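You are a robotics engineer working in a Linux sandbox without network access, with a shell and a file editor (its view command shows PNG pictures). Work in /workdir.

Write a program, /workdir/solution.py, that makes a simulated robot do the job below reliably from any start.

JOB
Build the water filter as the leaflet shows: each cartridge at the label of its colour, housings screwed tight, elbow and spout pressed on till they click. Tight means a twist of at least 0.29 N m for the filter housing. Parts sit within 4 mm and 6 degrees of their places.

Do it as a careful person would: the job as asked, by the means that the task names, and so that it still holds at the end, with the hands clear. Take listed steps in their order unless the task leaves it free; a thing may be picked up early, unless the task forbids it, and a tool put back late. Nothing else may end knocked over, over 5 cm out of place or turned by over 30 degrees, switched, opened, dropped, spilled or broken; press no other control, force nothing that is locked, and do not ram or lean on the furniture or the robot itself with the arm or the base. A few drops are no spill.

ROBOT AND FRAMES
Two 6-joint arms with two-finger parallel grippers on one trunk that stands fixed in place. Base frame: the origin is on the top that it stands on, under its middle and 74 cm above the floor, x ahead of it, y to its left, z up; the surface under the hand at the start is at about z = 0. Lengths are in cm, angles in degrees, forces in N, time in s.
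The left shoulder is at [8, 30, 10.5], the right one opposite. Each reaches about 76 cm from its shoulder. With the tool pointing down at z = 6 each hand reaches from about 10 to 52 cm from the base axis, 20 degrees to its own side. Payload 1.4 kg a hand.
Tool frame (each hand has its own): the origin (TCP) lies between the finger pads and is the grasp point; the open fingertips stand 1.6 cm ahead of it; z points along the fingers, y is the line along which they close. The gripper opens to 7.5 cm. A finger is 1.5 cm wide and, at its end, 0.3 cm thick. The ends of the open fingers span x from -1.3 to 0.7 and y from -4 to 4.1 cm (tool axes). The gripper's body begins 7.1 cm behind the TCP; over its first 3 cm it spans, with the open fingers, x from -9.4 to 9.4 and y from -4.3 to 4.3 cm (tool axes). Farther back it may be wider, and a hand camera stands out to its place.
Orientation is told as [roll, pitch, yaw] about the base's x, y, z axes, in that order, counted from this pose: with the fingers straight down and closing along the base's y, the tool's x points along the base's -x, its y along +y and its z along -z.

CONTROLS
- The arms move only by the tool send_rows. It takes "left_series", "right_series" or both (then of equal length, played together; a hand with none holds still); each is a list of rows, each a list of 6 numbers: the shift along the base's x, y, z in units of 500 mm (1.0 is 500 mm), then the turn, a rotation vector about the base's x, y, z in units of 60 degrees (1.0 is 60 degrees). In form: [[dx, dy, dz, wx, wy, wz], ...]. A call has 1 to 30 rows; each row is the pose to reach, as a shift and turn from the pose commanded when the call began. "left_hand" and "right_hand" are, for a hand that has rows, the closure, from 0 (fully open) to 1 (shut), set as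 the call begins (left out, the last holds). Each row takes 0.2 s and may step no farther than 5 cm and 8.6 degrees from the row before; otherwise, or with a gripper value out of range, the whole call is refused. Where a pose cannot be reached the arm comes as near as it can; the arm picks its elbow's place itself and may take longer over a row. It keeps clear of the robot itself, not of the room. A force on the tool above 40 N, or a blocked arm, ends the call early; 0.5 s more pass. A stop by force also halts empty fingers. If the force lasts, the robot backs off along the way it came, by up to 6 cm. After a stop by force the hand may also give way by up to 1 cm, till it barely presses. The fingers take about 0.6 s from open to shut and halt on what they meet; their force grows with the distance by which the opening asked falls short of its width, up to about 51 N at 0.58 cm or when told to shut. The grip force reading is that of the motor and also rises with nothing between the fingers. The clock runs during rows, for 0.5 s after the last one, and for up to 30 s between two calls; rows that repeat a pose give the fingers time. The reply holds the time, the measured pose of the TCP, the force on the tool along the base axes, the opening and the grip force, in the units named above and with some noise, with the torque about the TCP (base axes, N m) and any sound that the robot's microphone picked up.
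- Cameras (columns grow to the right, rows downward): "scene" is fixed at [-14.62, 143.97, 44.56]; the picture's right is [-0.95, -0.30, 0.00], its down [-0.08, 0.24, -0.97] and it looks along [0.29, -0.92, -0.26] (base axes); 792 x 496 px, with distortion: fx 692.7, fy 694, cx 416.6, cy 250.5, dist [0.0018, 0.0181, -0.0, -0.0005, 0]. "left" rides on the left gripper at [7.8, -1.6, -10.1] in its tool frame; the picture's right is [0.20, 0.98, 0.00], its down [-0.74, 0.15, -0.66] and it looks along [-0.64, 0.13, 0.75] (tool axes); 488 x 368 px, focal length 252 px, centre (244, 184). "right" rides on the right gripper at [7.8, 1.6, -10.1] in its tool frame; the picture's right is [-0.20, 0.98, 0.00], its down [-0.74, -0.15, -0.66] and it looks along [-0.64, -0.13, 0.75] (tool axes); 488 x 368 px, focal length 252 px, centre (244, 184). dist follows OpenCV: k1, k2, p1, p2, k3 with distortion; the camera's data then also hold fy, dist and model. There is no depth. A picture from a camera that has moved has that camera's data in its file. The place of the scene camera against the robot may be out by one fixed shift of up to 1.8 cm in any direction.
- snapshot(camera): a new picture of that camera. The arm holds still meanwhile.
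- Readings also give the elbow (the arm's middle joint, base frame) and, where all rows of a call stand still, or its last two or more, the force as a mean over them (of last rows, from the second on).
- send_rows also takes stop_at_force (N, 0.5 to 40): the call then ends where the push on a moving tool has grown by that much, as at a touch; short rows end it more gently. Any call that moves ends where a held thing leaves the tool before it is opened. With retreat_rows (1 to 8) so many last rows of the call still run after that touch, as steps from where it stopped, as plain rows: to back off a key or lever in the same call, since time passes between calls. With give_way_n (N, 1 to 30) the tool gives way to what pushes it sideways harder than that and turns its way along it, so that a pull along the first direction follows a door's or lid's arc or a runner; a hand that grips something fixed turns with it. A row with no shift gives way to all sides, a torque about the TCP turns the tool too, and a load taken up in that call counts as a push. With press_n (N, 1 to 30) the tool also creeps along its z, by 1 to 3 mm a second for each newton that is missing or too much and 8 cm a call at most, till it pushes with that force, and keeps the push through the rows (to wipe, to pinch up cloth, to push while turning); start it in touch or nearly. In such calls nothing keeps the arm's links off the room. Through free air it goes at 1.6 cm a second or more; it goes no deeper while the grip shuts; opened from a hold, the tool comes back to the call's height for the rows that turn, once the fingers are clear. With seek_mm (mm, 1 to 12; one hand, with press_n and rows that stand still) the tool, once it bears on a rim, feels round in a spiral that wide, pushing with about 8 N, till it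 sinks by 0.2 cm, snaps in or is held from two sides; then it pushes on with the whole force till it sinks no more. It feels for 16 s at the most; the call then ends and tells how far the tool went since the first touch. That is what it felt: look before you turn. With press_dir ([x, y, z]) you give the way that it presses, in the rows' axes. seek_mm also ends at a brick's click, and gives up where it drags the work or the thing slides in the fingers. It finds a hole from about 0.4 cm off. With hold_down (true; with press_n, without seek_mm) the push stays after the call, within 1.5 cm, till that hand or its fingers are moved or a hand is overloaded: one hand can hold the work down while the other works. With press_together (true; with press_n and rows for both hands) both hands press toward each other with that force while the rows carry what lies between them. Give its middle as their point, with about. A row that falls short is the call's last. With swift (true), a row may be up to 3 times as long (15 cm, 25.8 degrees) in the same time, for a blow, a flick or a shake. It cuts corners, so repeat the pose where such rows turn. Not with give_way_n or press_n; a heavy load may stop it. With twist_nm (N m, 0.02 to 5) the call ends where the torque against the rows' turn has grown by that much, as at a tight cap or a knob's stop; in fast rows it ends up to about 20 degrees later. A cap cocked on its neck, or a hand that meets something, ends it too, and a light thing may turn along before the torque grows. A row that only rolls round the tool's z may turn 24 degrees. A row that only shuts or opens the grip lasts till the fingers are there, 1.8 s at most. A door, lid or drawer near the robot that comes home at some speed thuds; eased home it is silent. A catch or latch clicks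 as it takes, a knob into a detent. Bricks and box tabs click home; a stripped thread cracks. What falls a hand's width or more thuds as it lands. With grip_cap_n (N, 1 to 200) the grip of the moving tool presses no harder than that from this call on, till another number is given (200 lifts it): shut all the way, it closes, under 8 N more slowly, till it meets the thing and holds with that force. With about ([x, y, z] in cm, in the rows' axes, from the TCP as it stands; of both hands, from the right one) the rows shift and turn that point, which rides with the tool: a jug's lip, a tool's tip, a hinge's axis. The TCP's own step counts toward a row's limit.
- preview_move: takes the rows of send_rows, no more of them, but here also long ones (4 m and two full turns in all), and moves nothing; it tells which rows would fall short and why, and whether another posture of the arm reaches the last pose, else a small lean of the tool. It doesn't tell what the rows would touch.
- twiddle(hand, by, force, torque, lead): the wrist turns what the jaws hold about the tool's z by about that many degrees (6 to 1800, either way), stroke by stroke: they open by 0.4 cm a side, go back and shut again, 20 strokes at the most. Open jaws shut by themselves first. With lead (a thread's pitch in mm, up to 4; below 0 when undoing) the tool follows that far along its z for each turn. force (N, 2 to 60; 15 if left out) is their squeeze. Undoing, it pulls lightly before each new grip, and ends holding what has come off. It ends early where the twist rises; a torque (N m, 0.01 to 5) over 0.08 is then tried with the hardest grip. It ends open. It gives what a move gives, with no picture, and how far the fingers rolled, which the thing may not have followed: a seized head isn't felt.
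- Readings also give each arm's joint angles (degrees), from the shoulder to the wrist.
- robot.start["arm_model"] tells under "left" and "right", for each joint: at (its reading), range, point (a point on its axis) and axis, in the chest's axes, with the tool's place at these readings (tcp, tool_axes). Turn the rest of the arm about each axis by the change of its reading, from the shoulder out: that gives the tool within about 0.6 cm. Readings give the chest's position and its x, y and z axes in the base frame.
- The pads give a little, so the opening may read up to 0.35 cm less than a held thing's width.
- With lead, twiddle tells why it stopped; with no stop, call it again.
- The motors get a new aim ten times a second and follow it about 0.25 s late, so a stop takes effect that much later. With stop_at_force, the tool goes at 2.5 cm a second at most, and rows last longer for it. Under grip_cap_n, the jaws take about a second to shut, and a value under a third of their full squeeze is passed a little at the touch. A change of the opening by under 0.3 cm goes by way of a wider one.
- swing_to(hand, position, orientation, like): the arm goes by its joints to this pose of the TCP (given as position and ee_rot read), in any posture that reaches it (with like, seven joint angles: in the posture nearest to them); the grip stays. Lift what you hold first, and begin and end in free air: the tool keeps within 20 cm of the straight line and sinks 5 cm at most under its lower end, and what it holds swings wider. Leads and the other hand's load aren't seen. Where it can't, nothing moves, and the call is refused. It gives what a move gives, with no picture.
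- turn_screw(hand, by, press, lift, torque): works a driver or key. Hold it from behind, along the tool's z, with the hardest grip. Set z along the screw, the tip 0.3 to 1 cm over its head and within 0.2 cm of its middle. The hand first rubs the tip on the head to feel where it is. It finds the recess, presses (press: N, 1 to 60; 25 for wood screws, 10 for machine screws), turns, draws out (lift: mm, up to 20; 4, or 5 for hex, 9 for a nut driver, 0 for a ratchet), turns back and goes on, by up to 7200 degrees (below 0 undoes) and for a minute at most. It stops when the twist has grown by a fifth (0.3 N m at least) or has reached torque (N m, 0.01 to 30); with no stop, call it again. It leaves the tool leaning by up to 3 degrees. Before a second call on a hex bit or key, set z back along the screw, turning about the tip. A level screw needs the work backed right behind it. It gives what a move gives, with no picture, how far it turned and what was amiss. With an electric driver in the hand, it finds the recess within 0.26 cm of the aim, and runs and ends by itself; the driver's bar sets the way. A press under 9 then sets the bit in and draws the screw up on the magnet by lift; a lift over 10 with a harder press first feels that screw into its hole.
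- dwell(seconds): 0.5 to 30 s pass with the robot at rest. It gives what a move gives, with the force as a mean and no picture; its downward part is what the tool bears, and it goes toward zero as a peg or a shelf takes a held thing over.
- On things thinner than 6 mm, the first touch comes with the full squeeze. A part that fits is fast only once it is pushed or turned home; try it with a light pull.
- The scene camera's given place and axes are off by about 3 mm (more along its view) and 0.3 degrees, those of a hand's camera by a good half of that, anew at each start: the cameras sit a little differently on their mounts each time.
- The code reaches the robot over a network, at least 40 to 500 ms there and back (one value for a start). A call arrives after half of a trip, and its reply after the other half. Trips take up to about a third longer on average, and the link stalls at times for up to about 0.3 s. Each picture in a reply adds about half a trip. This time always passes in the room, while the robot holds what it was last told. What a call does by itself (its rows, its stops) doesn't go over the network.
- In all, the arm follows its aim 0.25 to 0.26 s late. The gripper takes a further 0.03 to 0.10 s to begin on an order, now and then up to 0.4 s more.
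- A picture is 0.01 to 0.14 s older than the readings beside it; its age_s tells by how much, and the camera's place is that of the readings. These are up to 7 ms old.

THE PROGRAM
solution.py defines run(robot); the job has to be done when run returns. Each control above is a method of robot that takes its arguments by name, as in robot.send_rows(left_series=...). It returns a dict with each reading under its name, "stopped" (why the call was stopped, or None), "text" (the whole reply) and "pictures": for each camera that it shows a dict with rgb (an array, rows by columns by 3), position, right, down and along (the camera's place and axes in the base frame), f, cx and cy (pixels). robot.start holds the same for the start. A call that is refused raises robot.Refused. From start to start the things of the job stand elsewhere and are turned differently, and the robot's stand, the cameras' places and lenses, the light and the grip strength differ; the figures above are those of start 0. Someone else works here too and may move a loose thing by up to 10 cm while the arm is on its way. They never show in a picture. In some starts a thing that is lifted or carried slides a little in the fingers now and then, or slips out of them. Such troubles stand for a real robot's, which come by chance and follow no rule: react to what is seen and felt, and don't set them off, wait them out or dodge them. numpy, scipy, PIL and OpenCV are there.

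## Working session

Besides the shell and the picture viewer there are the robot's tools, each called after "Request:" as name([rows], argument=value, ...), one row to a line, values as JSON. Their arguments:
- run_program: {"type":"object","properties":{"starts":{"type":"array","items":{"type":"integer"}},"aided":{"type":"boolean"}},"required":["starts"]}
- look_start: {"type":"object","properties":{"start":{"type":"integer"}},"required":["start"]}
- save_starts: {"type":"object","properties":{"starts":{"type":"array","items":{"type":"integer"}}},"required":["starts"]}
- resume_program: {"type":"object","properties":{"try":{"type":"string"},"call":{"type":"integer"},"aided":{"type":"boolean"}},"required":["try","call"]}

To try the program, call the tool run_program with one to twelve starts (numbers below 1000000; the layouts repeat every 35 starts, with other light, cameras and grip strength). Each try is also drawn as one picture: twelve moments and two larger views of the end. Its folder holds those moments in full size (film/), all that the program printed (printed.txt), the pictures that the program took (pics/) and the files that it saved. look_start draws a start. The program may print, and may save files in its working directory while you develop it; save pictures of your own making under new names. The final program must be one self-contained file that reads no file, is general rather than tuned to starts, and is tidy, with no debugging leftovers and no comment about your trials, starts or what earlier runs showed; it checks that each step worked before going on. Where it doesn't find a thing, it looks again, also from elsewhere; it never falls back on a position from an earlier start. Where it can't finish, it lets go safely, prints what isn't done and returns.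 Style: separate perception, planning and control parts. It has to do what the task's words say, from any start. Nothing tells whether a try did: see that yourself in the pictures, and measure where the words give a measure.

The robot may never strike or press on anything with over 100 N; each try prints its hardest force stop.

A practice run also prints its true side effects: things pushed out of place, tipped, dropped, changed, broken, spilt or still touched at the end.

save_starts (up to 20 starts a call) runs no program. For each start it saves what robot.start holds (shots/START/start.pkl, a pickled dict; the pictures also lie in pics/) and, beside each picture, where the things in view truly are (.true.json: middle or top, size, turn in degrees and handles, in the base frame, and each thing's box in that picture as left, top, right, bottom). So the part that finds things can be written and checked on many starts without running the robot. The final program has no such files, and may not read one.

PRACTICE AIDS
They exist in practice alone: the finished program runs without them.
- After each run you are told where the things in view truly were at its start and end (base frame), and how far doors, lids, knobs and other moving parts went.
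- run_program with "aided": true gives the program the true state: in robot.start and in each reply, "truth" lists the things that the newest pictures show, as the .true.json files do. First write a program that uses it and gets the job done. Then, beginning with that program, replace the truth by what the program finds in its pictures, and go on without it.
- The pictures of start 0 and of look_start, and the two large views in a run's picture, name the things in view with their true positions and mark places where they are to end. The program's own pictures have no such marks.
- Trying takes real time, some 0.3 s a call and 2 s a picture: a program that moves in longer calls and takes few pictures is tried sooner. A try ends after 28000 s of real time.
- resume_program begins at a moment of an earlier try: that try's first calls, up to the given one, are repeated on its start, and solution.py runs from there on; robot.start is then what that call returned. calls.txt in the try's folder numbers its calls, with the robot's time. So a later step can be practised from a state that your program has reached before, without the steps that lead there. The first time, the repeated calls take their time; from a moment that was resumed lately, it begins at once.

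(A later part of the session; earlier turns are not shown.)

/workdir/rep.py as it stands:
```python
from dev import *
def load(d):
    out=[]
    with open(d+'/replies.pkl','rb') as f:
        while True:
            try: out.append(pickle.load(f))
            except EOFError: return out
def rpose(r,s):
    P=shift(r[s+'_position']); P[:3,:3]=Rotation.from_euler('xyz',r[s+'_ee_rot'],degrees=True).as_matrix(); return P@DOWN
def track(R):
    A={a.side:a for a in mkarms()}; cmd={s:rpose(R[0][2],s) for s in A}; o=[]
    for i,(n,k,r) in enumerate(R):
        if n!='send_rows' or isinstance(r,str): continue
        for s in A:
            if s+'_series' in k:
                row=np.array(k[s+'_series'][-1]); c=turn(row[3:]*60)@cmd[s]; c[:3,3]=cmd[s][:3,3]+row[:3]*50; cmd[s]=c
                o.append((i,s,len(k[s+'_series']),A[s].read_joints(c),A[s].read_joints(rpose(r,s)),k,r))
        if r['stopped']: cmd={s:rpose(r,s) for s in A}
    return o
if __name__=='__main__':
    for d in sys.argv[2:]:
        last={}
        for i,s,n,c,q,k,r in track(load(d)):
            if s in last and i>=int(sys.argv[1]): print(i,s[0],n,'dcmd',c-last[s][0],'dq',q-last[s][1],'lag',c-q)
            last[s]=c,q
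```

```bash
cd /workdir && cat ll summ hook.py; ./ll 021_start82 760 860
```

```text
#!/bin/bash
# ll run a b : compact log by line numbers
sed -n "$2,$3p" runs/$1/log.txt | grep -v 'sup 0.00 n 0' | sed "s/send //; s/'//g; s/  */ /g; s/\(hand: 0\...\)[0-9]*/\1/; s/, /,/g; s/the commanded pose is now the measured one/CM/; s/ at \[[^]]*\]//; s/{stop_at_force: \([0-9]*\)}/S\1/; s/ tyaw [-0-9.]*//; s/ snap .*/s/" | ( [ -z "$T" ] && sed 's/ T \[[^]]*\]//' || cat ) | tr '\n' '~' | sed 's/s~ fit/s fit/g' | tr '~' '\n' | cut -c1-${W:-170}
#!/bin/bash
for d in runs/$1_start*; do echo "== $d $(grep -c snap $d/log.txt) pics; $(tail -1 $d/log.txt) $(grep 'mem' $d/log.txt | tail -1) | misses: $(grep 'SLIDE.*False' $d/log.txt | awk '{print $2}' | sort | uniq -c | tr -s ' \n' ' ')"; grep -n "PRINT\|WALL\|Error" $d/log.txt | cut -c1-150 | sed 's/PRINT //; s/Trying again: //' | awk -F: '{k=$0; sub(/^[0-9]+:/,"",k); if(k==p){printf ",%s",$1} else {printf "%s   %s @%s",(p?"\n":""),k,$1}; p=k} END{print ""}'; done
import pickle, time, traceback, os, resource
T0 = time.time(); WALL = 75; MOST_SETBACKS = 9
np.set_printoptions(precision=2, suppress=True, linewidth=200)
LOG = open('log.txt', 'w')
def log(*a):
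    print(*a, file=LOG, flush=True)

class Tap:
    def __init__(self, robot, n=0):
        self._r = robot; self.start = robot.start; self.Refused = robot.Refused; self.n = n
        self.truth = robot.start.get('truth', []); self.alltruth = list(self.truth)
        self.f = open('replies.pkl', 'wb'); pickle.dump(('start', {}, robot.start), self.f)
    def __getattr__(self, name):
        def call(**k):
            self.n += 1
            if time.time() - T0 > 60 * WALL: log('WALL LIMIT'); raise KeyboardInterrupt
            try: r = getattr(self._r, name)(**k)
            except self.Refused as e:
                log(f'#{self.n} REFUSED', name, e); pickle.dump((name, k, str(e)), self.f); raise
            rr = dict(r)
            if r.get('pictures'):
                rr['pictures'] = {c: {**p, 'rgb': cv2.imencode('.png', p['rgb'], [cv2.IMWRITE_PNG_COMPRESSION, 1])[1]} for c, p in r['pictures'].items()}
                self.truth = r.get('truth', []); self.alltruth += self.truth
            pickle.dump((name, k, rr), self.f); self.f.flush()
            if name != 'snapshot':
                s = k.get('hand') or ('left' if 'left_series' in k else 'right')
                extra = [l for l in r['text'].split('\n') if not l.startswith(('time', 'left_', 'right_', 'chest', 'left joints', 'right joints'))]
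                log(f"#{self.n} t{r['time']:.0f} {name[:4]} {s[0]} n{len(k.get(s+'_series',[]))}", {a: b for a, b in k.items() if 'series' not in a} or '',
                    r[s+'_position'], 'F', r[s+'_ft_force'], 'T', r[s+'_ft_torque'], 'w', r[s+'_width'], r[s+'_gripper_force'], ' | '.join(extra))
            else: log(f'#{self.n} snap', k['camera'])
            return r
        return call

def true_of(truth, kind, near):
    T = [t for t in truth if KINDS.get(t['name']) is kind]
    return min(T, key=lambda t: norm(np.array(t['centre']) - near)) if T else None

OVER = []
def overlay(view, fit, tag, crop=90):
    im = cv2.resize(view.rgb.clip(0, 255).astype(np.uint8), None, fx=2, fy=2, interpolation=cv2.INTER_CUBIC) if not hasattr(view, 'im') else view.im
    if fit.traces:
        v, t = fit.traces[0]; ok = (np.abs(t.gaps(v, fit.pose)) < 1) & (t.strengths > .3)
        for u, o in zip(view.project(carry(fit.pose, t.points)), ok):
            cv2.circle(im, (int(round(u[0] * 2 + .5)), int(round(u[1] * 2 + .5))), 1, (0, 255, 0) if o else (255, 0, 255), -1)
    view.im = im
    os.makedirs('ov', exist_ok=True)
    cv2.imwrite(f'ov/{TAP.n:04d}.jpg', im[::-1, ::-1, ::-1])

_refit = refit
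def refit(world, views, thing, pose, *a, **k):
    fit = _refit(world, views, thing, pose, *a, **k)
    if TAP is None: return fit
    mid = place_of(fit.pose @ shift([-.59 * (thing.kind is ELBOW), -2.05 * (thing.kind is SPOUT), .2 if thing.kind is MANIFOLD else thing.kind.height / 2]))
    t = true_of(TAP.truth, thing.kind, mid)
    log(f'   fit {thing.kind.name} sup {fit.support:.2f} n {fit.count:.0f} moved', place_of(fit.pose - pose), f'turn {norm(turn_of(fit.pose @ inverse(pose))):.1f} tilt {angle_between(axis_of(fit.pose), Z):.1f} at', mid,
        *(['err', mid - t['centre'], 'ttilt', t['tilt'], 'tyaw', t['yaw'], t.get('foot_top_z')] if t else []))
    if len(views) == 1: overlay(views[0], fit, thing.kind.name)
    return fit

_sits = sits_in
def sits_in(world, pose, step):
    r = _sits(world, pose, step)
    log('   SITS', step.kind.name, r, step_of(inverse(world.manifold.pose @ step.seat) @ pose))
    return r
_settle = Driver.settle
def settle_(self, arm, goal, tol, *a, **k):
    r = _settle(self, arm, goal, tol, *a, **k)
    if r > tol + .1: log(f'   SETTLE miss {r:.2f} tol {tol:.2f}')
    return r
Driver.settle = settle_
_print = print
def print(*a, **k):
    if 'file' not in k: _print('PRINT', *a, file=LOG, flush=True)
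    else: _print(*a, **k)

KIND_LIST = [BOARD, EASEL, MANIFOLD, SEAL, WASHER, CAP, HOUSING, ELBOW, SPOUT, *CARTRIDGES]
class Pk(pickle.Pickler):
    def persistent_id(self, o):
        if isinstance(o, Kind): return ('k', o.name)
        if isinstance(o, Tap): return ('c', 'TAP')
        if isinstance(o, type) and globals().get(o.__name__) is o and o.__name__ not in ('Rotation', 'Counter'): return ('c', o.__name__)
class Un(pickle.Unpickler):
    def persistent_load(self, p):
        return globals()[p[1]] if p[0] == 'c' else next(k for k in KIND_LIST if k.name == p[1])

class Dev(Builder):
    def advance(self, steps):
        log(f'=== ADVANCE {steps[0].kind.name} {len(steps)} call {TAP.n} cpu {time.process_time():.0f}')
        for v in self.parked_views: v.rgb = np.zeros(v.rgb.shape[:2] + (0,))
        Pk(open(f'state_{TAP.n}.pkl', 'wb')).dump(self)
        log(f'   mem {resource.getrusage(0).ru_maxrss // 1024} MB wall {(time.time() - T0) / 60:.0f}')
        if STOP and STOP(self, steps): raise KeyboardInterrupt
        Builder.advance(self, steps)
    def pick(self, m):
        log(f'MOVE {m.thing.kind.name} {m.arm.side} tilt {np.degrees(np.arctan2(-m.grasp.pose[2,0],-m.grasp.pose[2,2])):.0f} cost {m.cost:.1f}', m.thing.middle, '->', place_of(m.target), m.step and m.step.place)
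        return Builder.pick(self, m)
    def slide_on(self, m, tool_at, aside):
        rel = lambda: step_of(inverse(self.world.manifold.pose @ m.step.seat) @ m.thing.pose)[:3]
        log('  rel before', rel(), aside); r = Builder.slide_on(self, m, tool_at, aside); log('  SLIDE', m.thing.kind.name, r is None, rel() if r is None else r)
        return r
    def begin(self):
        if not self.world.board: Builder.begin(self)

def true_stock(W, views):
    if not W.easel: W.easel = Thing(EASEL, W.board, shift([19, 0, 0]))
    for t in TAP.alltruth[::-1]:
        k = KINDS.get(t['name'])
        if k in W.missing():
            p = true_pose(t, place_of(W.board.pose))
            if all(norm(place_of(p - o.pose)) > 1.5 for o in W.things if o.kind is k):
                W.things.append(Thing(k, W.landmark(k, p))); log('  true', t)
                if k is MANIFOLD: W.manifold = W.things[-1]
    chart(W, views, [W.manifold] + W.loose()); W.uncharted = []; W.lost_at = None
    log('missing', [k.name for k in W.missing()])

STOP = None; STATE = None
def run(robot):
    global TAP
    TAP = Tap(robot, int(STATE.split('_')[-1][:-4]) if STATE else 0)
    B = Un(open(STATE, 'rb')).load() if STATE else Dev(TAP)
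    if STATE: B.driver.read(robot.start)
    try:
        try: B.build()
        except Setback as e: print('Giving up', e)
        B.finish()
    except KeyboardInterrupt: pass
    except Exception:
        log(traceback.format_exc()); _print(traceback.format_exc()[-300:])
    log(f'END cpu {time.process_time():.0f}')
#472s fit manifold sup 0.96 n 170 moved [-0. 0.05 0.05] turn 0.1 tilt 0.1 err [0.14 0.15 0.06] ttilt 0 [0.7,7.5]
 fit cap sup 0.98 n 51 moved [ 0.05 0.02 -0.02] turn 0.7 tilt 0.8 err [0.07 0.14 0.06] ttilt 0 [13.4,15.2]
 SITS cap True [-0.02 0.05 -0.02 0.37 0.63 -0. ]
=== ADVANCE cap 2 call 472 cpu 43
 mem 246 MB wall 22
MOVE cap right tilt -18 cost 4.9 [ 24.45 -30.21 1.62] -> [ 33.65 -13.87 13.46] station 2
#473 t768 r n23 {right_hand: 0.17} [26.97,-29.13,17.57] F [1.2,0.3,1.7] w 6.16 0.1 
#474 t774 r n23 {right_hand: 0.17} [22.56,-33.7,14.5] F [-0.3,-1.2,1.0] w 6.16 0.1 
#475s fit cap sup 0.98 n 39 moved [-0. 0.02 0.01] turn 0.0 tilt 0.0 err [0.15 0.11 0.04] ttilt 0 [0.7,2.5]
#476 t777 r n10 [23.8,-31.6,6.82] F [0.3,-2.3,1.1] w 6.16 0.0 
#477s
PRINT Trying again: the cap isnt where it was.
#478 t779 r n3 {right_hand: 0.17} [23.78,-31.55,6.8] F [0.1,-0.5,0.1] w 6.16 0.0 
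#479 t781 r n6 [23.1,-32.89,11.59] F [1.3,1.1,-0.9] w 6.16 0.0 
=== ADVANCE cap 2 call 479 cpu 44
 mem 246 MB wall 22
#480 t784 r n7 {right_hand: 0.96} [23.44,-33.91,21.06] F [-0.1,1.3,-2.9] w 1.37 0.2 
#481s
#482 t788 r n16 {right_hand: 0.96} [18.13,-27.19,17.45] F [0.5,0.2,1.7] w 0.26 0.1 
#483s
#484 t795 r n25 {right_hand: 0.96} [18.65,-40.05,18.18] F [0.8,0.4,1.2] w 0.26 0.1 
#485s fit manifold sup 0.93 n 379 moved [-0.05 -0.06 -0.01] turn 0.2 tilt 0.1 err [0.09 0.09 0.05] ttilt 0 [0.7,7.5]
 fit cap sup 0.33 n 16 moved [ 0.06 -0. 0.2 ] turn 2.2 tilt 2.1 err [ 0.09 -16.68 0.24] ttilt 0 [13.4,15.2]
MOVE cap right tilt -18 cost 5.3 [25.52 -9.53 1.61] -> [ 33.64 -13.92 13.41] station 2
#486 t802 r n19 {right_hand: 0.17} [22.09,-8.38,14.68] F [0.6,1.2,0.7] w 6.22 0.0 
#487s fit cap sup 0.96 n 38 moved [-0.03 -0.08 0.01] turn 0.0 tilt 0.0 err [0.09 0.19 0.02] ttilt 0 [0.7,2.5]
#488 t805 r n9 [24.41,-9.63,6.74] F [-0.6,0.2,2.0] w 6.22 0.0 
#489s fit cap sup 0.96 n 51 moved [ 0.04 -0.07 0.01] turn 0.1 tilt 0.1 err [0.16 0.16 0.03] ttilt 0 [0.7,2.5]
#490 t807 r n5 [25.25,-10.39,3.24] F [-0.8,-0.7,0.3] w 6.22 0.1 
#491 t808 r n2 [25.48,-10.41,2.62] F [-0.1,0.1,2.1] w 6.22 0.2 
#492 t810 r n2 [25.54,-10.41,2.63] F [-0.6,-1.2,-0.2] w 6.22 0.1 
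#493 t811 r n3 {grip_cap_n: 20,right_hand: 1.0} [25.49,-10.39,2.64] F [0.3,-0.7,-0.2] w 4.5 14.0 
#494 t812 r n2 {right_hand: 1.0} [25.52,-10.39,2.63] F [-0.2,-1.7,-0.6] w 4.48 19.8 
#495 t814 r n5 [25.6,-10.36,5.12] F [0.4,2.0,-1.9] w 4.48 20.0 
#496s fit cap sup 0.58 n 38 moved [-0.07 0.1 0.01] turn 1.6 tilt 1.8 err [0.12 0.12 0.02] ttilt 0 [3.2,5.0]
#497 t819 r n16 [33.89,-14.73,17.99] F [-1.0,0.4,1.6] w 4.48 19.4 
#498s fit cap sup 0.64 n 41 moved [ 0.02 -0.02 0.01] turn 0.0 tilt 0.4 err [ 0.2 -0.03 -0.08] ttilt 1 [16.2,18.1]
 fit manifold sup 0.96 n 120 moved [ 0.06 -0.09 0.03] turn 0.2 tilt 0.1 err [0.21 0.01 0.04] ttilt 0 [0.7,7.5]
#499 t821 r n3 [33.87,-14.73,16.81] F [1.5,2.0,1.5] w 4.48 20.0 
#500s fit cap sup 0.65 n 42 moved [ 0. -0. 0.01] turn 0.3 tilt 0.3 err [ 0.19 0.07 -0.06] ttilt 1 [15.0,17.0]
 fit manifold sup 0.95 n 102 moved [0.05 0.01 0.02] turn 0.1 tilt 0.1 err [0.2 0.11 0.04] ttilt 0 [0.7,7.5]
#501 t823 r n2 [33.87,-14.69,16.38] F [0.3,1.3,1.8] w 4.48 19.7 
#502s fit cap sup 0.66 n 43 moved [0. 0.01 0.01] turn 0.2 tilt 0.6 err [ 0.09 0.12 -0.08] ttilt 1 [14.6,16.5]
 fit manifold sup 0.95 n 107 moved [0.02 0.02 0.01] turn 0.1 tilt 0.2 err [0.17 0.12 0.03] ttilt 0 [0.7,7.5]
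 rel before [0.06 0.13 1.19] [0. 0.]
#503 t825 r n3 S15 [33.85,-14.62,15.92] F [1.4,1.5,3.9] w 4.48 19.3 
#504 t826 r n3 S15 [34.04,-14.7,15.63] F [0.5,0.3,4.1] w 4.48 19.3 
#505 t828 r n3 S15 [34.09,-14.72,15.55] F [1.0,1.5,7.9] w 4.48 19.8 
#506 t830 r n4 [34.12,-14.72,16.58] F [-1.8,-2.2,-2.5] w 4.48 19.7 
#507s fit cap sup 0.69 n 45 moved [-0.02 0.05 0.02] turn 2.1 tilt 0.8 err [ 0.06 0.12 -0.06] ttilt 8 [14.5,17.1]
 SLIDE cap False [-0. 0.11 0.36]
 rel before [0.06 0.39 1.41] [-0.11 -0.13]
#508 t831 r n2 [33.59,-14.47,16.3] F [0.5,-1.4,0.5] w 4.48 19.2 
#509 t833 r n3 S15 [33.78,-14.57,16.06] F [1.5,1.0,2.4] w 4.48 19.7 
#510 t834 r n3 S15 [34.02,-14.8,15.87] F [1.5,0.1,4.9] w 4.48 19.3 
#511 t836 r n3 [34.11,-14.81,16.49] F [-2.0,-1.6,-1.5] w 4.48 20.1 
#512s fit cap sup 0.68 n 44 moved [-0.01 0.01 0.01] turn 1.0 tilt 1.2 err [ 0.08 0.21 -0.05] ttilt 5 [14.5,16.8]
 SLIDE cap False [-0.09 0.08 0.7 ]
 rel before [0.18 0.43 1.32] [-0.09 -0.19]
#513 t837 r n2 [33.52,-14.53,16.22] F [0.1,-0.5,-0.4] w 4.48 19.8 
#514 t839 r n3 S15 [33.57,-14.57,15.66] F [2.4,1.3,0.5] w 4.48 20.2 
#515 t840 r n3 S15 [33.64,-14.55,15.36] F [2.7,1.4,2.1] w 4.48 19.8 
#516 t842 r n2 S15 [33.75,-14.56,15.29] F [1.3,1.6,3.6] w 4.48 19.4 
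 SLIDE cap True [-0.08 0.07 0.12]
#517 t843 r n3 {right_hand: 0.17} [33.75,-14.48,15.23] F [0.1,1.2,1.3] w 6.16 0.1 
#518 t845 r n6 [32.06,-13.71,19.76] F [-0.4,-1.4,-1.3] w 6.16 0.0 
#519s fit manifold sup 0.95 n 146 moved [0.02 0.05 0.02] turn 0.2 tilt 0.2 err [0.18 0.14 0.04] ttilt 0 [0.7,7.5]
 fit cap sup 0.98 n 51 moved [-0.02 0.06 0.02] turn 1.0 tilt 1.2 err [ 0.15 0.16 -0.04] ttilt 0 [13.5,15.3]
 SITS cap True [-0.06 -0.02 0.02 0.18 0.99 0. ]
=== ADVANCE cap 1 call 519 cpu 47
 mem 246 MB wall 24
#520 t852 r n28 [29.76,-30.07,56.07] F [1.0,-0.1,-2.7] w 6.16 0.0 
#521 t858 l n26 {left_hand: 0.96} [23.19,35.43,20.88] F [1.3,1.2,1.5] w 0.26 0.0 
#522s
#523 t863 l n15 {left_hand: 0.96} [29.76,-9.1,25.37] F [-1.3,6.7,-4.5] w 0.26 0.2 
#524s
#525 t869 l n26 {left_hand: 0.96} [16.29,-10.84,21.77] F [-0.3,-2.0,1.3] w 0.26 0.1 
#526s
#527 t874 l n20 {left_hand: 0.96} [50.85,19.9,25.57] F [1.5,0.2,1.8] w 0.26 0.1 
#528s
#529 t881 l n26 [28.79,30.1,56.27] F [0.5,0.5,-0.5] w 0.26 0.1 
#530 t887 r n26 {right_hand: 0.96} [23.37,12.33,25.74] F [-1.2,-2.1,-1.6] w 0.31 0.1 
#531s
#532 t891 r n14 {right_hand: 0.96} [38.03,-28.81,26.77] F [1.4,-1.3,2.8] w 0.31 0.0 
#533s
#534 t895 r n14 {right_hand: 0.96} [18.2,-32.66,17.27] F [0.7,-1.1,1.4] w 0.31 0.1 
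#535s
```

```bash
cd /workdir && ./ll 021_start82 860 990 | grep -v '^#[0-9]*s$' | cut -c1-140 | tail -50; cat vw.py st.py
```

```text
#579 t1036 l n15 {left_hand: 0.96} [37.63,29.69,26.58] F [-0.3,0.9,-0.2] w 0.26 0.1 
#581 t1042 l n24 {left_hand: 0.96} [27.92,-5.98,24.01] F [-1.5,1.9,-2.7] w 0.26 0.0 
#583 t1046 l n14 {left_hand: 0.96} [31.93,11.55,26.57] F [2.7,-0.3,3.8] w 0.26 0.1 
#585 t1052 l n26 [28.83,30.11,56.28] F [0.3,-2.0,1.8] w 0.26 0.0 
#586 t1058 r n26 {right_hand: 0.96} [17.45,-44.01,21.04] F [1.0,1.4,1.2] w 0.31 0.0 
#588 t1064 r n20 {right_hand: 0.96} [17.66,-36.97,18.92] F [-2.0,-0.4,-3.2] w 0.31 0.1 
#589 t1068 r n19 {right_hand: 0.96} [23.37,-34.3,20.77] F [-0.2,0.4,0.5] w 0.31 0.0 
#591 t1071 r n8 {right_hand: 0.96} [36.39,-22.52,26.8] F [-2.6,-0.1,-2.6] w 0.31 0.0 
#593 t1074 r n9 {right_hand: 0.96} [49.55,-45.81,25.77] F [-6.5,5.6,-5.4] w 0.31 0.1 
#594s fit manifold sup 0.84 n 593 moved [ 0. -0.04 -0.08] turn 0.3 tilt 0.3 err [ 0.17 0.05 -0.08] ttilt 0 [0.7,7.5]
PRINT Trying again: no way is found to mount the cap.
=== ADVANCE cap 1 call 594 cpu 59
 mem 246 MB wall 28
#595 t1084 r n27 [28.76,-30.11,56.18] F [0.3,0.8,3.9] w 0.31 0.1 
#596 t1089 l n20 {left_hand: 0.96} [18.74,30.0,17.42] F [1.3,1.5,2.5] w 0.26 0.1 
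#598 t1093 l n13 {left_hand: 0.96} [36.7,22.81,26.56] F [-2.2,2.1,-4.1] w 0.26 0.0 
#600 t1096 l n9 {left_hand: 0.96} [37.39,-3.23,25.33] F [-3.4,7.4,-5.6] w 0.26 0.1 
#602 t1102 l n25 {left_hand: 0.96} [14.91,-11.1,21.87] F [-0.9,5.2,-4.2] w 0.26 0.0 
#604 t1108 l n21 [28.86,30.11,56.45] F [0.4,2.9,-0.4] w 0.26 0.1 
#605 t1114 r n26 {right_hand: 0.96} [24.7,11.66,25.79] F [-2.4,-4.2,-2.6] w 0.31 0.0 
#607 t1118 r n14 {right_hand: 0.96} [37.76,-29.8,26.38] F [1.7,0.7,1.8] w 0.31 0.1 
#609 t1124 r n23 {right_hand: 0.96} [14.33,-39.49,17.08] F [-1.3,0.1,1.1] w 0.31 0.1 
#611 t1128 r n17 {right_hand: 0.96} [17.8,-43.6,20.81] F [0.7,-1.6,2.2] w 0.31 0.0 
#612s fit manifold sup 0.87 n 497 moved [-0.03 -0.04 -0.06] turn 0.2 tilt 0.0 err [ 0.14 0.06 -0.06] ttilt 0 [0.7,7.5]
PRINT Trying again: no way is found to mount the cap.
=== ADVANCE cap 1 call 612 cpu 61
 mem 246 MB wall 29
#613 t1137 r n26 [29.04,-29.73,56.24] F [1.4,-1.8,-2.4] w 0.31 0.0 
#614 t1144 l n27 {left_hand: 0.96} [23.99,31.02,21.03] F [-0.4,0.9,1.3] w 0.26 0.1 
#616 t1150 l n23 {left_hand: 0.96} [17.74,5.63,23.17] F [0.1,2.8,-2.0] w 0.26 0.1 
#618 t1154 l n16 {left_hand: 0.96} [33.13,13.12,26.59] F [0.8,-0.2,0.0] w 0.26 0.0 
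#620 t1157 l n10 {left_hand: 0.96} [22.61,-12.77,25.49] F [-1.4,3.3,-2.3] w 0.26 0.1 
#622 t1164 l n26 [28.87,30.14,56.42] F [0.7,-1.9,0.1] w 0.26 0.1 
#623 t1169 r n19 {right_hand: 0.96} [14.92,-39.02,17.36] F [2.1,0.1,2.7] w 0.31 0.0 
#625 t1173 r n17 {right_hand: 0.96} [18.05,-32.56,17.19] F [0.3,-0.8,2.5] w 0.31 0.0 
#627 t1178 r n14 {right_hand: 0.96} [37.5,-28.18,26.69] F [-3.8,1.1,-3.7] w 0.31 0.0 
#629 t1183 r n22 {right_hand: 0.96} [36.59,-18.24,23.04] F [-4.1,-3.1,-5.6] w 0.31 0.0 
#630 t1188 r n21 {right_hand: 0.96} [38.99,1.66,25.77] F [-0.7,0.1,1.0] w 0.31 0.0 
#631s fit manifold sup 0.78 n 696 moved [ 0. -0.03 -0.09] turn 0.6 tilt 0.6 err [ 0.18 0.06 -0.09] ttilt 0 [0.7,7.5]
PRINT Trying again: no way is found to mount the cap.
PRINT SKIPPED cap
=== ADVANCE housing 3 call 631 cpu 64
 mem 246 MB wall 30
MOVE housing right tilt 35 cost 4.2 [ 25.9 -53.47 6.41] -> [33.68 -5.51 5.07] station 1
#632 t1195 r n15 {right_hand: 0.02} [39.94,-37.67,23.51] F [2.1,0.6,1.9] w 7.32 0.0 
#633 t1199 r n14 {right_hand: 0.02} [19.8,-50.76,20.3] F [1.3,-1.1,1.7] w 7.32 0.1 
#634s fit housing sup 0.78 n 71 moved [ 0.12 -0.08 0.07] turn 0.4 tilt 0.4 err [ 0.3 -0.02 0.08] ttilt 0 [0.7,12.2]
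#635 t1202 r n9 [23.75,-52.3,14.11] F [-0.4,0.6,1.5] w 7.32 0.1 
#636s fit housing sup 0.78 n 74 moved [0.07 0.09 0.07] turn 0.3 tilt 0.3 err [0.28 0.14 0.09] ttilt 0 [0.7,12.2]
#637 t1204 r n6 [25.53,-52.94,11.15] F [0.0,-1.8,1.8] w 7.32 0.0 
exec(open('ep.py').read().split("\nif __name__")[0])
def views(W,R,cs):
    o=[]
    for c in cs:
        if R[c][0]=='snapshot':
            setread(W.arms,reading(R,c)); o.append(W.view(pic(R[c][2]),next(a for a in W.arms if a.side==R[c][1]['camera'])))
    return o
if __name__=='__main__':
    R=load('runs/019_start10'); B=state('019_start10',371); W=B.world; V=views(W,R,range(430,440))
    print(len(V),step_of(W.manifold.pose),sight_assembly(W,V[0])); t=time.time(); follow_manifold(W,V); print(step_of(W.manifold.pose),time.time()-t)
    print([t for t in R[430][2]['truth'] if 'manif' in t['name']])
    for s in W.steps[12:13]: s.tight=True
    for st in (W.open_steps(),W.steps[15:16],W.steps[16:]):
        m=B.planner.next_move(st); print(m and (m.thing.kind.name,m.arm.side,m.cost,m.step and m.step.place))
import sys,os,pickle
os.chdir('/tmp'); sys.path.insert(0,'/workdir')
src=open('/workdir/solution.py').read()
exec(src); os.chdir('/workdir'); TAP=None
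from rep import load
import glob
def state(d,n=None):
    fs=sorted(glob.glob(f'runs/{d}/state_*.pkl'),key=lambda f:int(f.split('_')[-1][:-4]))
    f=fs[0] if n is None else [f for f in fs if int(f.split('_')[-1][:-4])<=n][-1]
    return Un(open(f,'rb')).load()
print=_print
if __name__=='__main__':
    B=state(sys.argv[1],int(sys.argv[2]) if len(sys.argv)>2 else None); W=B.world
    print('board',place_of(W.board.pose),'easel',step_of(W.easel.seat))
    for t in W.things: print(t.kind.name,t.middle,f'yaw {heading(t.pose[:,0]):.0f} tilt {angle_between(axis_of(t.pose),Z):.0f}',end='; ')
    print()
```

```bash
cd /workdir && cat src/h_plan.py
```

```text
from g2_find import *
# ======================================================================================
# Planning
# ======================================================================================

PARKED = np.array([0.0, -45.0, 100.0, 5.0, 0.0, 0.0])
LIFT = 2.5  # a part is raised and lowered straight by so much
HOVERS = (2.0, 1.6, 1.2)  # and brought to so far above where it begins to slide on, as high as the arm can


@dataclass(eq=False)
class Grasp:
    pose: np.ndarray  # of the tool, in the part's frame
    width: float
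    cost: float
    exact: bool = True  # fit to mount the part, not only to put it elsewhere
    drop: float = 0.0  # fingertips that reach below the part have to let it go so far above its seat
    standoff: float = 5.0  # the fingers come in along their own direction from so far away
    flat: bool = False  # the pads turn the part till its x lies along their closing line

    @property
    def opening(self):
        return min(self.width + 1.6, FULL_OPENING - 0.1)


def pinch(height, tilt, pad, azimuth=0.0, aside=(0.0, 0.0)):
    """The tool pose that puts a point between the pads (tool x, z) on the part's axis, the tool leaning by 'tilt'."""
    return shift([*aside, height]) @ turn(Z, azimuth) @ turn(Y, -tilt) @ DOWN @ shift([-pad[0], 0, -pad[1]])


def tip_grasps(width, middle, lowest, tilts, cost=0.0):
    """Grasps of a flat part at height 'middle', in which the fingertips reach down to 'lowest'."""
    grasps = []
    for tilt in tilts:
        beyond = (middle - lowest - 0.3 * np.sin(np.radians(abs(tilt)))) / np.cos(np.radians(tilt))
        pad = (0.35 * np.sign(tilt), 1.6 - beyond)
        grasps.append(Grasp(pinch(middle, tilt, pad), width, cost + abs(tilt) / 15, drop=max(0.0, 0.1 - lowest)))
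    return grasps


def barrel_grasps(kind, easy_tilt):
    """Grasps of a tall round part: near its top end and, to stand it up, from the side."""
    top, width = kind.height - 1.55, 2 * kind.radius
    grasps = [Grasp(pinch(top, tilt, (-0.3, 0.2)), width, tilt / easy_tilt + 3 * (tilt > 45))
              for tilt in (0, 12, 24, 35, 45, 57)]
    grasps += [Grasp(pinch(top + 0.6, tilt, (0.65, 0.7)), width, 6, exact=False, standoff=3.2)
               for tilt in (-10, -20, -30, -40)]
    return grasps + [Grasp(pinch(height, way * tilt, (0, 0.6)), width, 4, exact=False)
                     for height, way, tilt in grid((top, kind.height * 0.62), (-1, 1), range(45, 121, 15))]


def elbow_grasps():
    across = [Grasp(pinch(2.35, tilt, (0, 0.6), azimuth), 1.9, abs(tilt) / 30 + 3 * (tilt > 20))
              for tilt, azimuth in grid((-30, -20, -10, 0, 15, 30, 40), (0, 180))]
    return across + [Grasp(pinch(2.35, tilt, (0, 0.6), azimuth, (-0.68, 0)), 3.3, 3, exact=False)
                     for tilt, azimuth in grid((0, 15, 30, 45, 60), (-90, 90))]


def spout_grasps():
    neck = [Grasp(pinch(10.2, tilt, (-0.2, 0.2), azimuth, (0, -0.2)), 0.8, abs(tilt) / 30, standoff=3.5, flat=True)
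            for tilt, azimuth in grid(range(-40, 46, 10), (-90, 90))]
    riser = [Grasp(pinch(7.8, 58, (0, 0.7), azimuth), 0.8, 8, standoff=3.5) for azimuth in range(-150, -29, 20)]
    low = [Grasp(pinch(height, tilt, (0, 0.7), np.sign(tilt) * azimuth), 0.8, 4, exact=False)
           for height, tilt, azimuth in grid((5.0, 7.5), (58, 72, -50), range(-180, 1, 30))]
    return neck + riser + low


RING_TILTS = (0, 10, 20, 30, 40)
GRASPS = {SEAL: tip_grasps(5.8, 0.25, -0.4, RING_TILTS) + tip_grasps(5.8, 0.25, 0.02, RING_TILTS, 8),
          WASHER: tip_grasps(2.8, 0.22, -0.4, RING_TILTS) + tip_grasps(2.8, 0.22, 0.02, RING_TILTS, 8),
          CAP: tip_grasps(4.6, 0.9, 0.25, range(-18, 46, 9)), HOUSING: barrel_grasps(HOUSING, 25),
          ELBOW: elbow_grasps(), SPOUT: spout_grasps(), **{kind: barrel_grasps(kind, 15) for kind in CARTRIDGES}}


@dataclass
class Holds:
    """For each arm and grasp: the cost of holding a thing at some place, and the best of its like poses there."""
    costs: np.ndarray
    poses: np.ndarray


@dataclass
class Move:
    """An arm, its grasp, and a thing's pose where it is taken and where it is left: in a step's seat, or loose."""
    thing: Thing
    arm: Arm
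    grasp: Grasp
    source: np.ndarray
    target: np.ndarray
    cost: float
    step: Step = None
    returns: int = 0  # how often the hand has set out to put the thing back


def joint_distance(a, b):
    return norm((a - b) * [1, 1, 0.8, 0.5, 0.5, 0.4])


def cheapest(moves):
    return min((move for move in moves if move and np.isfinite(move.cost)), key=lambda move: move.cost, default=None)


def alike(kind, pose):
    """The poses in which a part would look and serve the same. The fingers can also right a tall one that leans."""
    if not kind.round:
        return pose[None]
    poses = pose @ turn(Z, np.arange(0, 360, 15) + heading(pose[2]))
    if kind in CARTRIDGES and lying(pose):
        return np.vstack([poses, poses @ about(Z * kind.height / 2, turn(X, 180))])
    if kind.may_lie and 8 < angle_between(axis_of(pose), Z) < 30:
        righting = turn(X, -np.degrees(np.arctan2(poses[:, 2, 1], poses[:, 2, 2])))
        return np.vstack([poses, poses @ about(Z * (kind.height - 1.5), righting)])
    return poses


def ways(tools, standoff, rise):
    """For each tool pose: itself, and the poses on its way in and on its way up."""
    return np.stack([tools, tools @ shift(-Z * standoff / 2), tools @ shift(-Z * standoff),
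                     shift(Z * rise / 2) @ tools, shift(Z * rise) @ tools], -3)


def next_aim(kind, sight_line, catches):
    """Where beside its seat to aim a part next, given each earlier aim and the place at which the part then caught.

    A picture tells least along its line of sight; the height of the catches tells how far it has erred there,
    except for a ring, which tips in the fingers.
    """
    if not catches:
        return np.zeros(2)
    aims, places = map(np.array, zip(*catches))
    slope, height = norm(sight_line[:2]) / max(sight_line[2], 1.0), np.median(places[:, 2])
    centre = [height * slope / (1 + (0.35 * slope) ** 2) * (abs(height) < 0.8 and kind not in RINGS), 0]
    offsets = grid(np.linspace(-1.2, 1.2, 61), np.linspace(-0.8, 0.8, 41)) * (0.5 if kind in RINGS else 1)
    chances = (1 + norm(offsets / [np.clip(0.15 * slope, 0.13, 0.3), 0.09]) ** 2 / 2) ** -2
    spots = (offsets + centre) @ turn(Z, heading(sight_line))[:2, :2].T
    chances *= np.prod(1 - 0.85 * np.exp(-(norm(spots[:, None] - places[:, :2]) / 0.14) ** 4), 1)
    likeliest = spots[cv2.GaussianBlur(chances.reshape(61, 41), (0, 0), 2).argmax()]
    return likeliest - np.clip(np.sum(places[:, :2] - aims, 0) / (len(aims) + 1), -0.25, 0.25)


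def screens(thing, eyes, points):
    """For each eye and each point: whether an upright thing stands between them."""
    rays, top = eyes[:, None] - points, thing.middle + Z * thing.kind.height / 2 - points
    nearest = np.sum((rays * top)[..., :2], -1) / np.sum(rays[..., :2] ** 2, -1)
    return norm((np.clip(nearest, 0, top[:, 2] / rays[..., 2])[..., None] * rays - top)[..., :2]) < thing.kind.radius


class Planner:
    def __init__(self, world):
        self.world = world
        self.rng = np.random.default_rng(0)
        self.mishaps = {arm: [] for arm in world.arms}  # postures in which something went wrong

    # ---- What is clear and in reach ----

    def obstacles(self, arm, ignore=(), alone=False):
        """All that an arm must keep off; 'alone' counts on the other arm to be parked."""
        solids = self.world.furniture()
        for thing in self.world.things:
            if thing not in ignore and thing.host is not arm:
                solids += thing.solids()
        for other in self.world.arms:
            if other is not arm:
                joints = PARKED if alone else other.joints
                solids += other.solids(joints) + [block([-9.4, -6, -9], [1, 6, 1.6]).moved(other.tool(joints))]
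        return solids

    def hand_balls(self, arm, opening):
        """The gripper and what it holds."""
        load = self.world.load(arm)
        clouds = [solid.moved(load.seat).cloud()[::3] for solid in load.kind.solids] if load else []
        return np.vstack([gripper_balls(opening)] + [np.insert(cloud, 3, 0.2, 1) for cloud in clouds])

    def guard_gaps(self, arm, joints, hand, far=3.0):
        """For each posture and each ball of the arm: its distance from where the robot would refuse to go."""
        gaps = ball_gaps(*arm.balls(joints, hand, 0 * arm.errors), guarded_solids(arm, self.world.arms), far)
        gaps[:, 0] = arm.camera_gap(joints)
        return gaps

    def gaps(self, arm, joints, hand, solids, far=3.0):
        """For each posture and each ball of the arm: its distance from the nearest solid or guarded zone."""
        centres, radii = arm.balls(joints, hand)
        return np.minimum(ball_gaps(centres, radii, solids, far), self.guard_gaps(arm, joints, hand, far)), radii

    def room(self, arm, joints, hand, solids):
        """How far each posture keeps from all solids; minus infinity if it is out of reach."""
        return np.where(arm.slack(joints) > -3, self.gaps(arm, joints, hand, solids)[0].min(1), -np.inf)

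    def posture_costs(self, arm, tools, hand, solids):
        """The cost of each series of tool poses (series x poses); infinite if one is out of reach or not clear."""
        costs = np.full(len(tools), np.inf)
        able = np.flatnonzero(arm.slack(arm.reach(tools[:, 0])) > 0)
        if len(able):
            joints = arm.reach(tools[able])
            fine = (arm.slack(joints).min(1) > -2.5) & (self.gaps(arm, joints[:, 0], hand, solids, 0.1)[0].min(1) > 0)
            able, joints = able[fine], joints[fine]
        if len(able):
            gaps, radii = self.gaps(arm, joints.reshape(-1, 6), hand, solids)
            gaps = gaps.reshape(len(able), -1, len(radii)).min(1)
            tight = np.clip(1 - gaps / (0.3 + 0.5 * radii), 0, 1)[:, radii > 0.5].max(1)
            yaw, _, elbow, _, lean, roll = joints[:, 0].T
            stretch = np.maximum(0, 60 - elbow) / 12 + (roll / 110) ** 2 + (lean / 60) ** 2 + (yaw / 100) ** 6
            strain = np.interp(arm.slack(joints).min(1), [-2.5, 0, 3], [4, 1, 0])
            strain += np.interp(self.guard_gaps(arm, joints[:, 0], hand).min(1), [0, 1.2], [8, 0])
            unlucky = sum(np.exp(-(joint_distance(joints[:, 0], other) / 35) ** 2) for other in self.mishaps[arm])
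            costs[able] = np.where(gaps.min(1) > 0, 3 * tight + stretch + strain + 3 * unlucky, np.inf)
        return costs

    def holds(self, thing, pose, ignore=(), rise=LIFT, leaving=True):
        grasps, poses = GRASPS[thing.kind], alike(thing.kind, pose)
        tools = np.array([ways(shift(Z * grasp.drop * leaving) @ poses @ grasp.pose, grasp.standoff, rise)
                          for grasp in grasps])
        squeezed = 1 if leaving or self.world.over_manifold(thing.middle) else thing.kind.squeezed
        slant = np.abs(tools[:, :, 0, 2, 1])
        costs = np.full((len(self.world.arms), *slant.shape), np.inf)
        for arm, own in zip(self.world.arms, costs):
            solids = self.obstacles(arm, (thing, *ignore), alone=True)
            for width, opening in {(grasp.width, grasp.opening) for grasp in grasps}:
                chosen = np.array([[grasp.width == width] for grasp in grasps]) & (slant < 0.55)
                if chosen.any():
                    hand = np.vstack([gripper_balls(opening), gripper_balls(width * squeezed)])
                    own[chosen] = self.posture_costs(arm, tools[chosen], hand, solids) + 4 * slant[chosen]
        costs += 17 * norm(np.cross(axis_of(poses), axis_of(pose)))
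        return Holds(costs.min(2), poses[costs.argmin(2)])

    # ---- Which thing goes where next, and by which grasp ----

    def link(self, thing, source, target, step=None):
        """The best move between two holds."""
        grasps = GRASPS[thing.kind]
        costs = source.costs + target.costs + [grasp.cost if grasp.exact or not step else np.inf for grasp in grasps]
        a, g = np.unravel_index(costs.argmin(), costs.shape)
        return Move(thing, self.world.arms[a], grasps[g], source.poses[a, g], target.poses[a, g], costs[a, g], step)

    def shun(self, move):
        """From now on prefer other grasps to that of a move that went wrong."""
        pose = move.target if move.thing.host is move.arm else move.source
        self.mishaps[move.arm].append(move.arm.reach(pose @ move.grasp.pose))

    def at_source(self, thing, ignore=()):
        return self.holds(thing, thing.pose, ignore, leaving=False)

    def at_seat(self, thing, step, ignore=()):
        return self.holds(thing, self.world.manifold.pose @ step.seat, ignore, step.entry + HOVERS[-1])

    def next_move(self, steps):
        """A move that brings one of these steps nearer: straight to the seat, by a detour, or by making room."""
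        pairs = [(thing, step) for step in steps for thing in self.world.loose(step.kind)]
        stray = next((thing for thing, _ in pairs if self.world.over_manifold(thing.middle)), None)
        if stray:
            pairs = [pair for pair in pairs if pair[0] is stray]
            steps = sorted(steps, key=lambda step: norm(place_of(self.world.manifold.pose @ step.seat) - stray.middle))
        sources = {thing: self.at_source(thing) for thing in dict(pairs)}
        for step in steps:
            things = [thing for thing in sources if thing.kind is step.kind]
            seat = things and self.at_seat(things[0], step)
            move = cheapest(self.link(thing, sources[thing], seat, step) for thing in things)
            if move:
                return move.cost > 8 and self.detour(move.thing, step) or move
        for plan, (thing, step) in itertools.product((self.detour, self.clearing), pairs):
            move = plan(thing, step)
            if move:
                return move
        return None

    def free_spots(self, thing, radius, count, keep_off=()):
        """Places on even ground, clear of other things and in easy reach, where a thing can be put down."""
        world = self.world
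        points = np.vstack([thing.middle * [1, 1, 0], grid(np.arange(14, 52, 2), np.arange(-64, 65, 2), [0])])
        ground = world.floor(points[:, None] + lathe([(radius + 1, 0), (radius / 2, 0)]))
        points[:, 2] = ground[:, 0]
        solids = [solid for other in world.things if other is not thing for solid in other.solids()]
        room = np.min([solid.distance(points + 2 * Z) for solid in (*solids, *world.fixtures(), *keep_off)], 0) - radius
        ranges = np.sort([norm((points - arm.base)[:, :2]) for arm in world.arms], 0)
        costs = np.maximum(9 - room, 0) + np.abs(ranges[0] - 30) / 4 + ranges[1] / 15 + norm(points - thing.middle) / 20
        costs[(room < 2.5) | (np.ptp(ground, axis=1) > 0)] = np.inf
        spots = []
        while len(spots) < count and np.isfinite(costs.min()):
            spots.append(points[costs.argmin()])
            costs[norm(points - spots[-1]) < 9] = np.inf
        return spots

    def stops(self, thing, keep_off=()):
        """Batches of poses in which a thing could be put down on its way, the simplest first."""
        kind = thing.kind
        for spot in self.free_spots(thing, kind.radius, 8, keep_off):
            yield shift(spot) @ turn(Z, [0] if kind.round else np.arange(0, 360, 30))
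        if lying(thing.pose):
            laid = shift(-thing.middle * [1, 1, 0] - Z * self.world.floor(thing.middle)) @ thing.pose
            for spot in self.free_spots(thing, kind.height / 2, 4, keep_off):
                yield shift(spot) @ turn(Z, np.arange(0, 180 if kind in CARTRIDGES else 360, 30)) @ laid

    def detour(self, thing, step, ignore=()):
        """The first move of the best way to a seat on which the thing may be put down and taken anew."""
        nodes = [self.at_source(thing, ignore), self.at_seat(thing, step, ignore)]
        if any(np.isinf(node.costs).all() for node in nodes):
            return None
        for count, poses in enumerate(self.stops(thing)):
            nodes += [self.holds(thing, pose) for pose in poses]
            links = [[self.link(thing, a, b, step if b is nodes[1] else None) for b in nodes] for a in nodes]
            costs = np.array([[link.cost + 3 for link in row] for row in links])
            following = dijkstra(costs.T, indices=1, return_predecessors=True)[1][0]
            if following > 0 and count > 1:
                return links[0][following]
        return None

    def clearing(self, thing, step):
        """A move that takes another loose thing out of the way of this one."""
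        others = sorted((other for other in self.world.loose() if other is not thing),
                        key=lambda other: norm(other.middle - thing.middle) - other.kind.height)
        for ignore in [[other] for other in others[:3]] + [others]:
            wish = self.detour(thing, step, ignore)
            if not wish:
                continue
            tools = ways(np.array([wish.source, wish.target]) @ wish.grasp.pose, wish.grasp.standoff, LIFT)
            joints, hand = wish.arm.reach(tools.reshape(-1, 4, 4)), gripper_balls(wish.grasp.opening)
            needed = [post(4, 0, 20).moved(shift(point * [1, 1, 0]))
                      for point in carry(tools[:, 0], [[0, 0, 0], [8, 0, -14], [-5, 0, -18]]).reshape(-1, 3)]
            for other in ignore:
                if self.room(wish.arm, joints, hand, other.solids()).min() < 0:
                    source = self.at_source(other)
                    move = cheapest(self.link(other, source, self.holds(other, pose))
                                    for poses in self.stops(other, needed) for pose in poses)
                    if move:
                        return move
        return None

    def strokes(self, housing):
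        """An arm and a grasp for long clockwise strokes round a housing; their first, last and entry angle."""
        angles = np.arange(720, 0, -10.0)
        best = (np.inf,)
        for arm, grasp in itertools.product(self.world.arms, GRASPS[HOUSING]):
            if not grasp.exact:
                continue
            solids = self.obstacles(arm, [housing], alone=True)
            tools = housing.pose @ turn(Z, angles[:36]) @ grasp.pose
            heights = shift([0 * Z, 0.5 * Z, -Z]) @ tools[:, None]
            costs = self.posture_costs(arm, heights, gripper_balls(grasp.width + 1.2), solids)
            doors = self.posture_costs(arm, tools[:, None] @ shift([-2 * Z, -4 * Z]), gripper_balls(7), solids)
            for length in range(3, 18):
                spans = np.lib.stride_tricks.sliding_window_view(np.tile([costs, doors], 2), length + 1, 1)
                means = spans[0].mean(1) + spans[1].min(1)
                first = means.argmin()
                cost = means[first] + grasp.cost + 50 / length
                if cost < best[0]:
                    best = (cost, arm, grasp, *angles[[first, first + length, first + spans[1, first].argmin()]])
        if np.isinf(best[0]):
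            raise Setback("no hand can turn the housing")
        return best[1:]

    # ---- Ways through free air ----

    def lead_in(self, arm, tool, grasp):
        """The posture farthest back along the fingers from which the hand can come straight in."""
        joints = arm.reach(tool @ shift(-Z * np.linspace(grasp.standoff, 12, 8)[:, None]))
        joints = arm.within(joints[:max(1, leading(arm.slack(joints) > -3))])
        rooms = self.room(arm, joints, gripper_balls(grasp.opening), self.obstacles(arm))
        return joints[max(0, leading(rooms >= min(rooms[0] - 0.1, 1.5)) - 1)]

    def route(self, arm, goal, opening):
        """Postures that lead the arm to a goal: up, across and down. A load is carried no higher than it has to be."""
        solids, hand = self.obstacles(arm), self.hand_balls(arm, opening)

        def room(joints):
            return self.room(arm, joints, hand, solids)

        def raised(joints, height):
            tool = arm.tool(joints)
            rise = min(height - carry(tool, hand[:, :3])[:, 2].min(), norm(place_of(arm.pose - arm.tool(goal))[:2]))
            if rise < 1:
                return joints[None]
            way = arm.reach(shift(np.linspace(0, rise, 9)[:, None] * Z) @ tool)
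            way[1:, 3] = arm.within(way[1:], -1)[:, 3]
            rooms = room(way)
            return way[:max(1, leading(rooms >= min(rooms[0] - 0.1, 1.5)))]

        tries = [(9.5, 2.5, 0), (13, 2.5, 0)] if self.world.load(arm) else []
        for height, margin, count in tries + [(17, 2.5, 60), (17, 1.5, 120), (17, 0.6, 250)]:
            up, down = raised(arm.joints, height), raised(goal, height)[::-1]
            across = self.connect(arm, up[-1], down[0], room, margin, count)
            if across is not None:
                return np.vstack([up, across, down])
        raise Setback("no clear way for the arm")

    def connect(self, arm, start, goal, room, margin, count):
        """The shortest chain of random postures from start to goal that keeps a margin, or None."""
        ends = np.array([start, goal])
        end_rooms, end_places = room(ends), place_of(arm.tool(ends))

        def free(joints):
            away = norm(place_of(arm.tool(joints))[:, None] - end_places)
            return room(joints) >= np.minimum(margin, (end_rooms - 0.3 + 0.06 * margin * away).min(1))

        if free(polyline(ends, 3.0)).all():
            return ends
        if not count:
            return None
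        nodes = start + self.rng.uniform(-0.2, 1.2, (count, 1)).clip(0, 1) * (goal - start)
        nodes += self.rng.uniform(0.15, 1, (count, 1)) * self.rng.normal([0, -25, 5, 0, 0, 0], 20, (count, 6))
        nodes = arm.within(nodes.clip(Arm.LOW, Arm.HIGH))
        nodes = np.vstack([ends, nodes[free(nodes)]])
        lengths = joint_distance(nodes[:, None], nodes) + 3
        checked = set()
        while len(checked) < 2 * count:
            previous = dijkstra(lengths, indices=1, return_predecessors=True)[1]
            if previous[0] < 0:
                break
            chain = [0]
            while chain[-1] != 1:
                chain.append(previous[chain[-1]])
            for edge in set(itertools.pairwise(chain)) - checked:
                checked.add(edge)
                if not free(polyline(nodes[list(edge)], 3.0)).all():
                    lengths[edge] = lengths[edge[::-1]] = np.inf
                    break
            else:
                return nodes[chain]
        return None

    # ---- Where to look from ----

    @staticmethod
    def visibility(view, joints, points, hidden=None):
        """How well the camera of a hand's view would show each point from each posture, from 0 to 1."""
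        cameras = view.arm.tool(joints) @ view.arm.mount
        as_now = carry(view.pose @ inverse(cameras), points)
        return view.shows(view.project(as_now), hidden) * np.clip((62 - norm(as_now - view.eye)) / 30, 0, 1)

    def vantage(self, view, tool, wanted):
        """The posture nearest to a tool pose from which a share of the manifold shows past the load and the parts."""
        arm, manifold = view.arm, self.world.manifold
        changes = grid(range(-15, 16, 3), range(-15, 16, 3), (-8, -4, 0, 3, 6), (0, 15, 30))
        joints = arm.reach(shift(changes[:, :3]) @ tool @ turn(Y, changes[:, 3]))
        able = (arm.slack(joints) > 0) | ~changes.any(1)
        changes, joints = changes[able], arm.within(joints[able], 1.2)
        points = carry(manifold.pose, grid(np.linspace(-16, 16, 17), (-5, -2, 2, 5), [0]))
        shown = self.visibility(view, joints, points, self.world.hidden_by_load(view))
        for thing in self.world.things:
            if thing.host is manifold:
                shown[screens(thing, place_of(arm.tool(joints) @ arm.mount), points)] = 0
        costs = norm(changes * [1, 1, 1, 0.4]) + 250 * wanted * np.maximum(0, wanted - shown.mean(1))
        hand, solids = self.hand_balls(arm, arm.opening), self.obstacles(arm)
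        return next(joints[i] for i in np.argsort(costs)
                    if not changes[i].any() or self.room(arm, joints[[i]], hand, solids)[0] > 2)

    def lookouts(self, views, count, focus=None, earlier=()):
        """For the arm of each view, postures that add most to earlier views of the table, or of a focus on it."""
        points = carry(self.world.board.pose, grid(np.arange(-36, 34, 4), np.arange(-52, 59, 4), [2.5]))
        points = points[np.min([solid.distance(points) for solid in self.world.fixtures()], 0) > 1]
        if focus is None:
            wanted = 1 / (1 + self.world.board.solids()[0].distance(points) / 10)
        else:
            wanted = np.exp(-(norm((points - focus)[:, :2]) / 14) ** 2)
        for view in earlier:
            wanted *= 1 - 0.6 * self.visibility(view, view.joints, points)
        postures = np.array([[yaw, shoulder, elbow, 84, lean, roll]
                             for yaw, lean, roll in grid(range(-84, 85, 14), (-20, 0, 20), range(-110, 111, 55))
                             for shoulder, elbow in ((-42, 120), (-25, 100), (-5, 85), (15, 62), (27, 50))])
        postures[:, 0] += self.rng.uniform(-5, 5)
        choices, chosen = {}, {view.arm: [] for view in views}
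        for view in views:
            solids = self.obstacles(view.arm, alone=True)
            clear = view.arm.within(postures)
            clear = clear[self.room(view.arm, clear, gripper_balls(0), solids) > 2.5]
            choices[view.arm] = clear, self.visibility(view, clear, points) * self.rng.uniform(0.9, 1, (len(clear), 1))
        for _, (arm, (clear, quality)) in itertools.product(range(count), choices.items()):
            novelty = np.min([joint_distance(clear, other) / 50 for other in chosen[arm]] + [np.ones(len(clear))], 0)
            best = np.argmax(quality @ wanted * novelty)
            chosen[arm].append(clear[best])
            wanted *= 1 - 0.6 * quality[best]
        return {arm: min(itertools.permutations(stops),
                         key=lambda order: joint_distance(np.array(order), [arm.joints, *order[:-1]]).sum())
                for arm, stops in chosen.items()}
```

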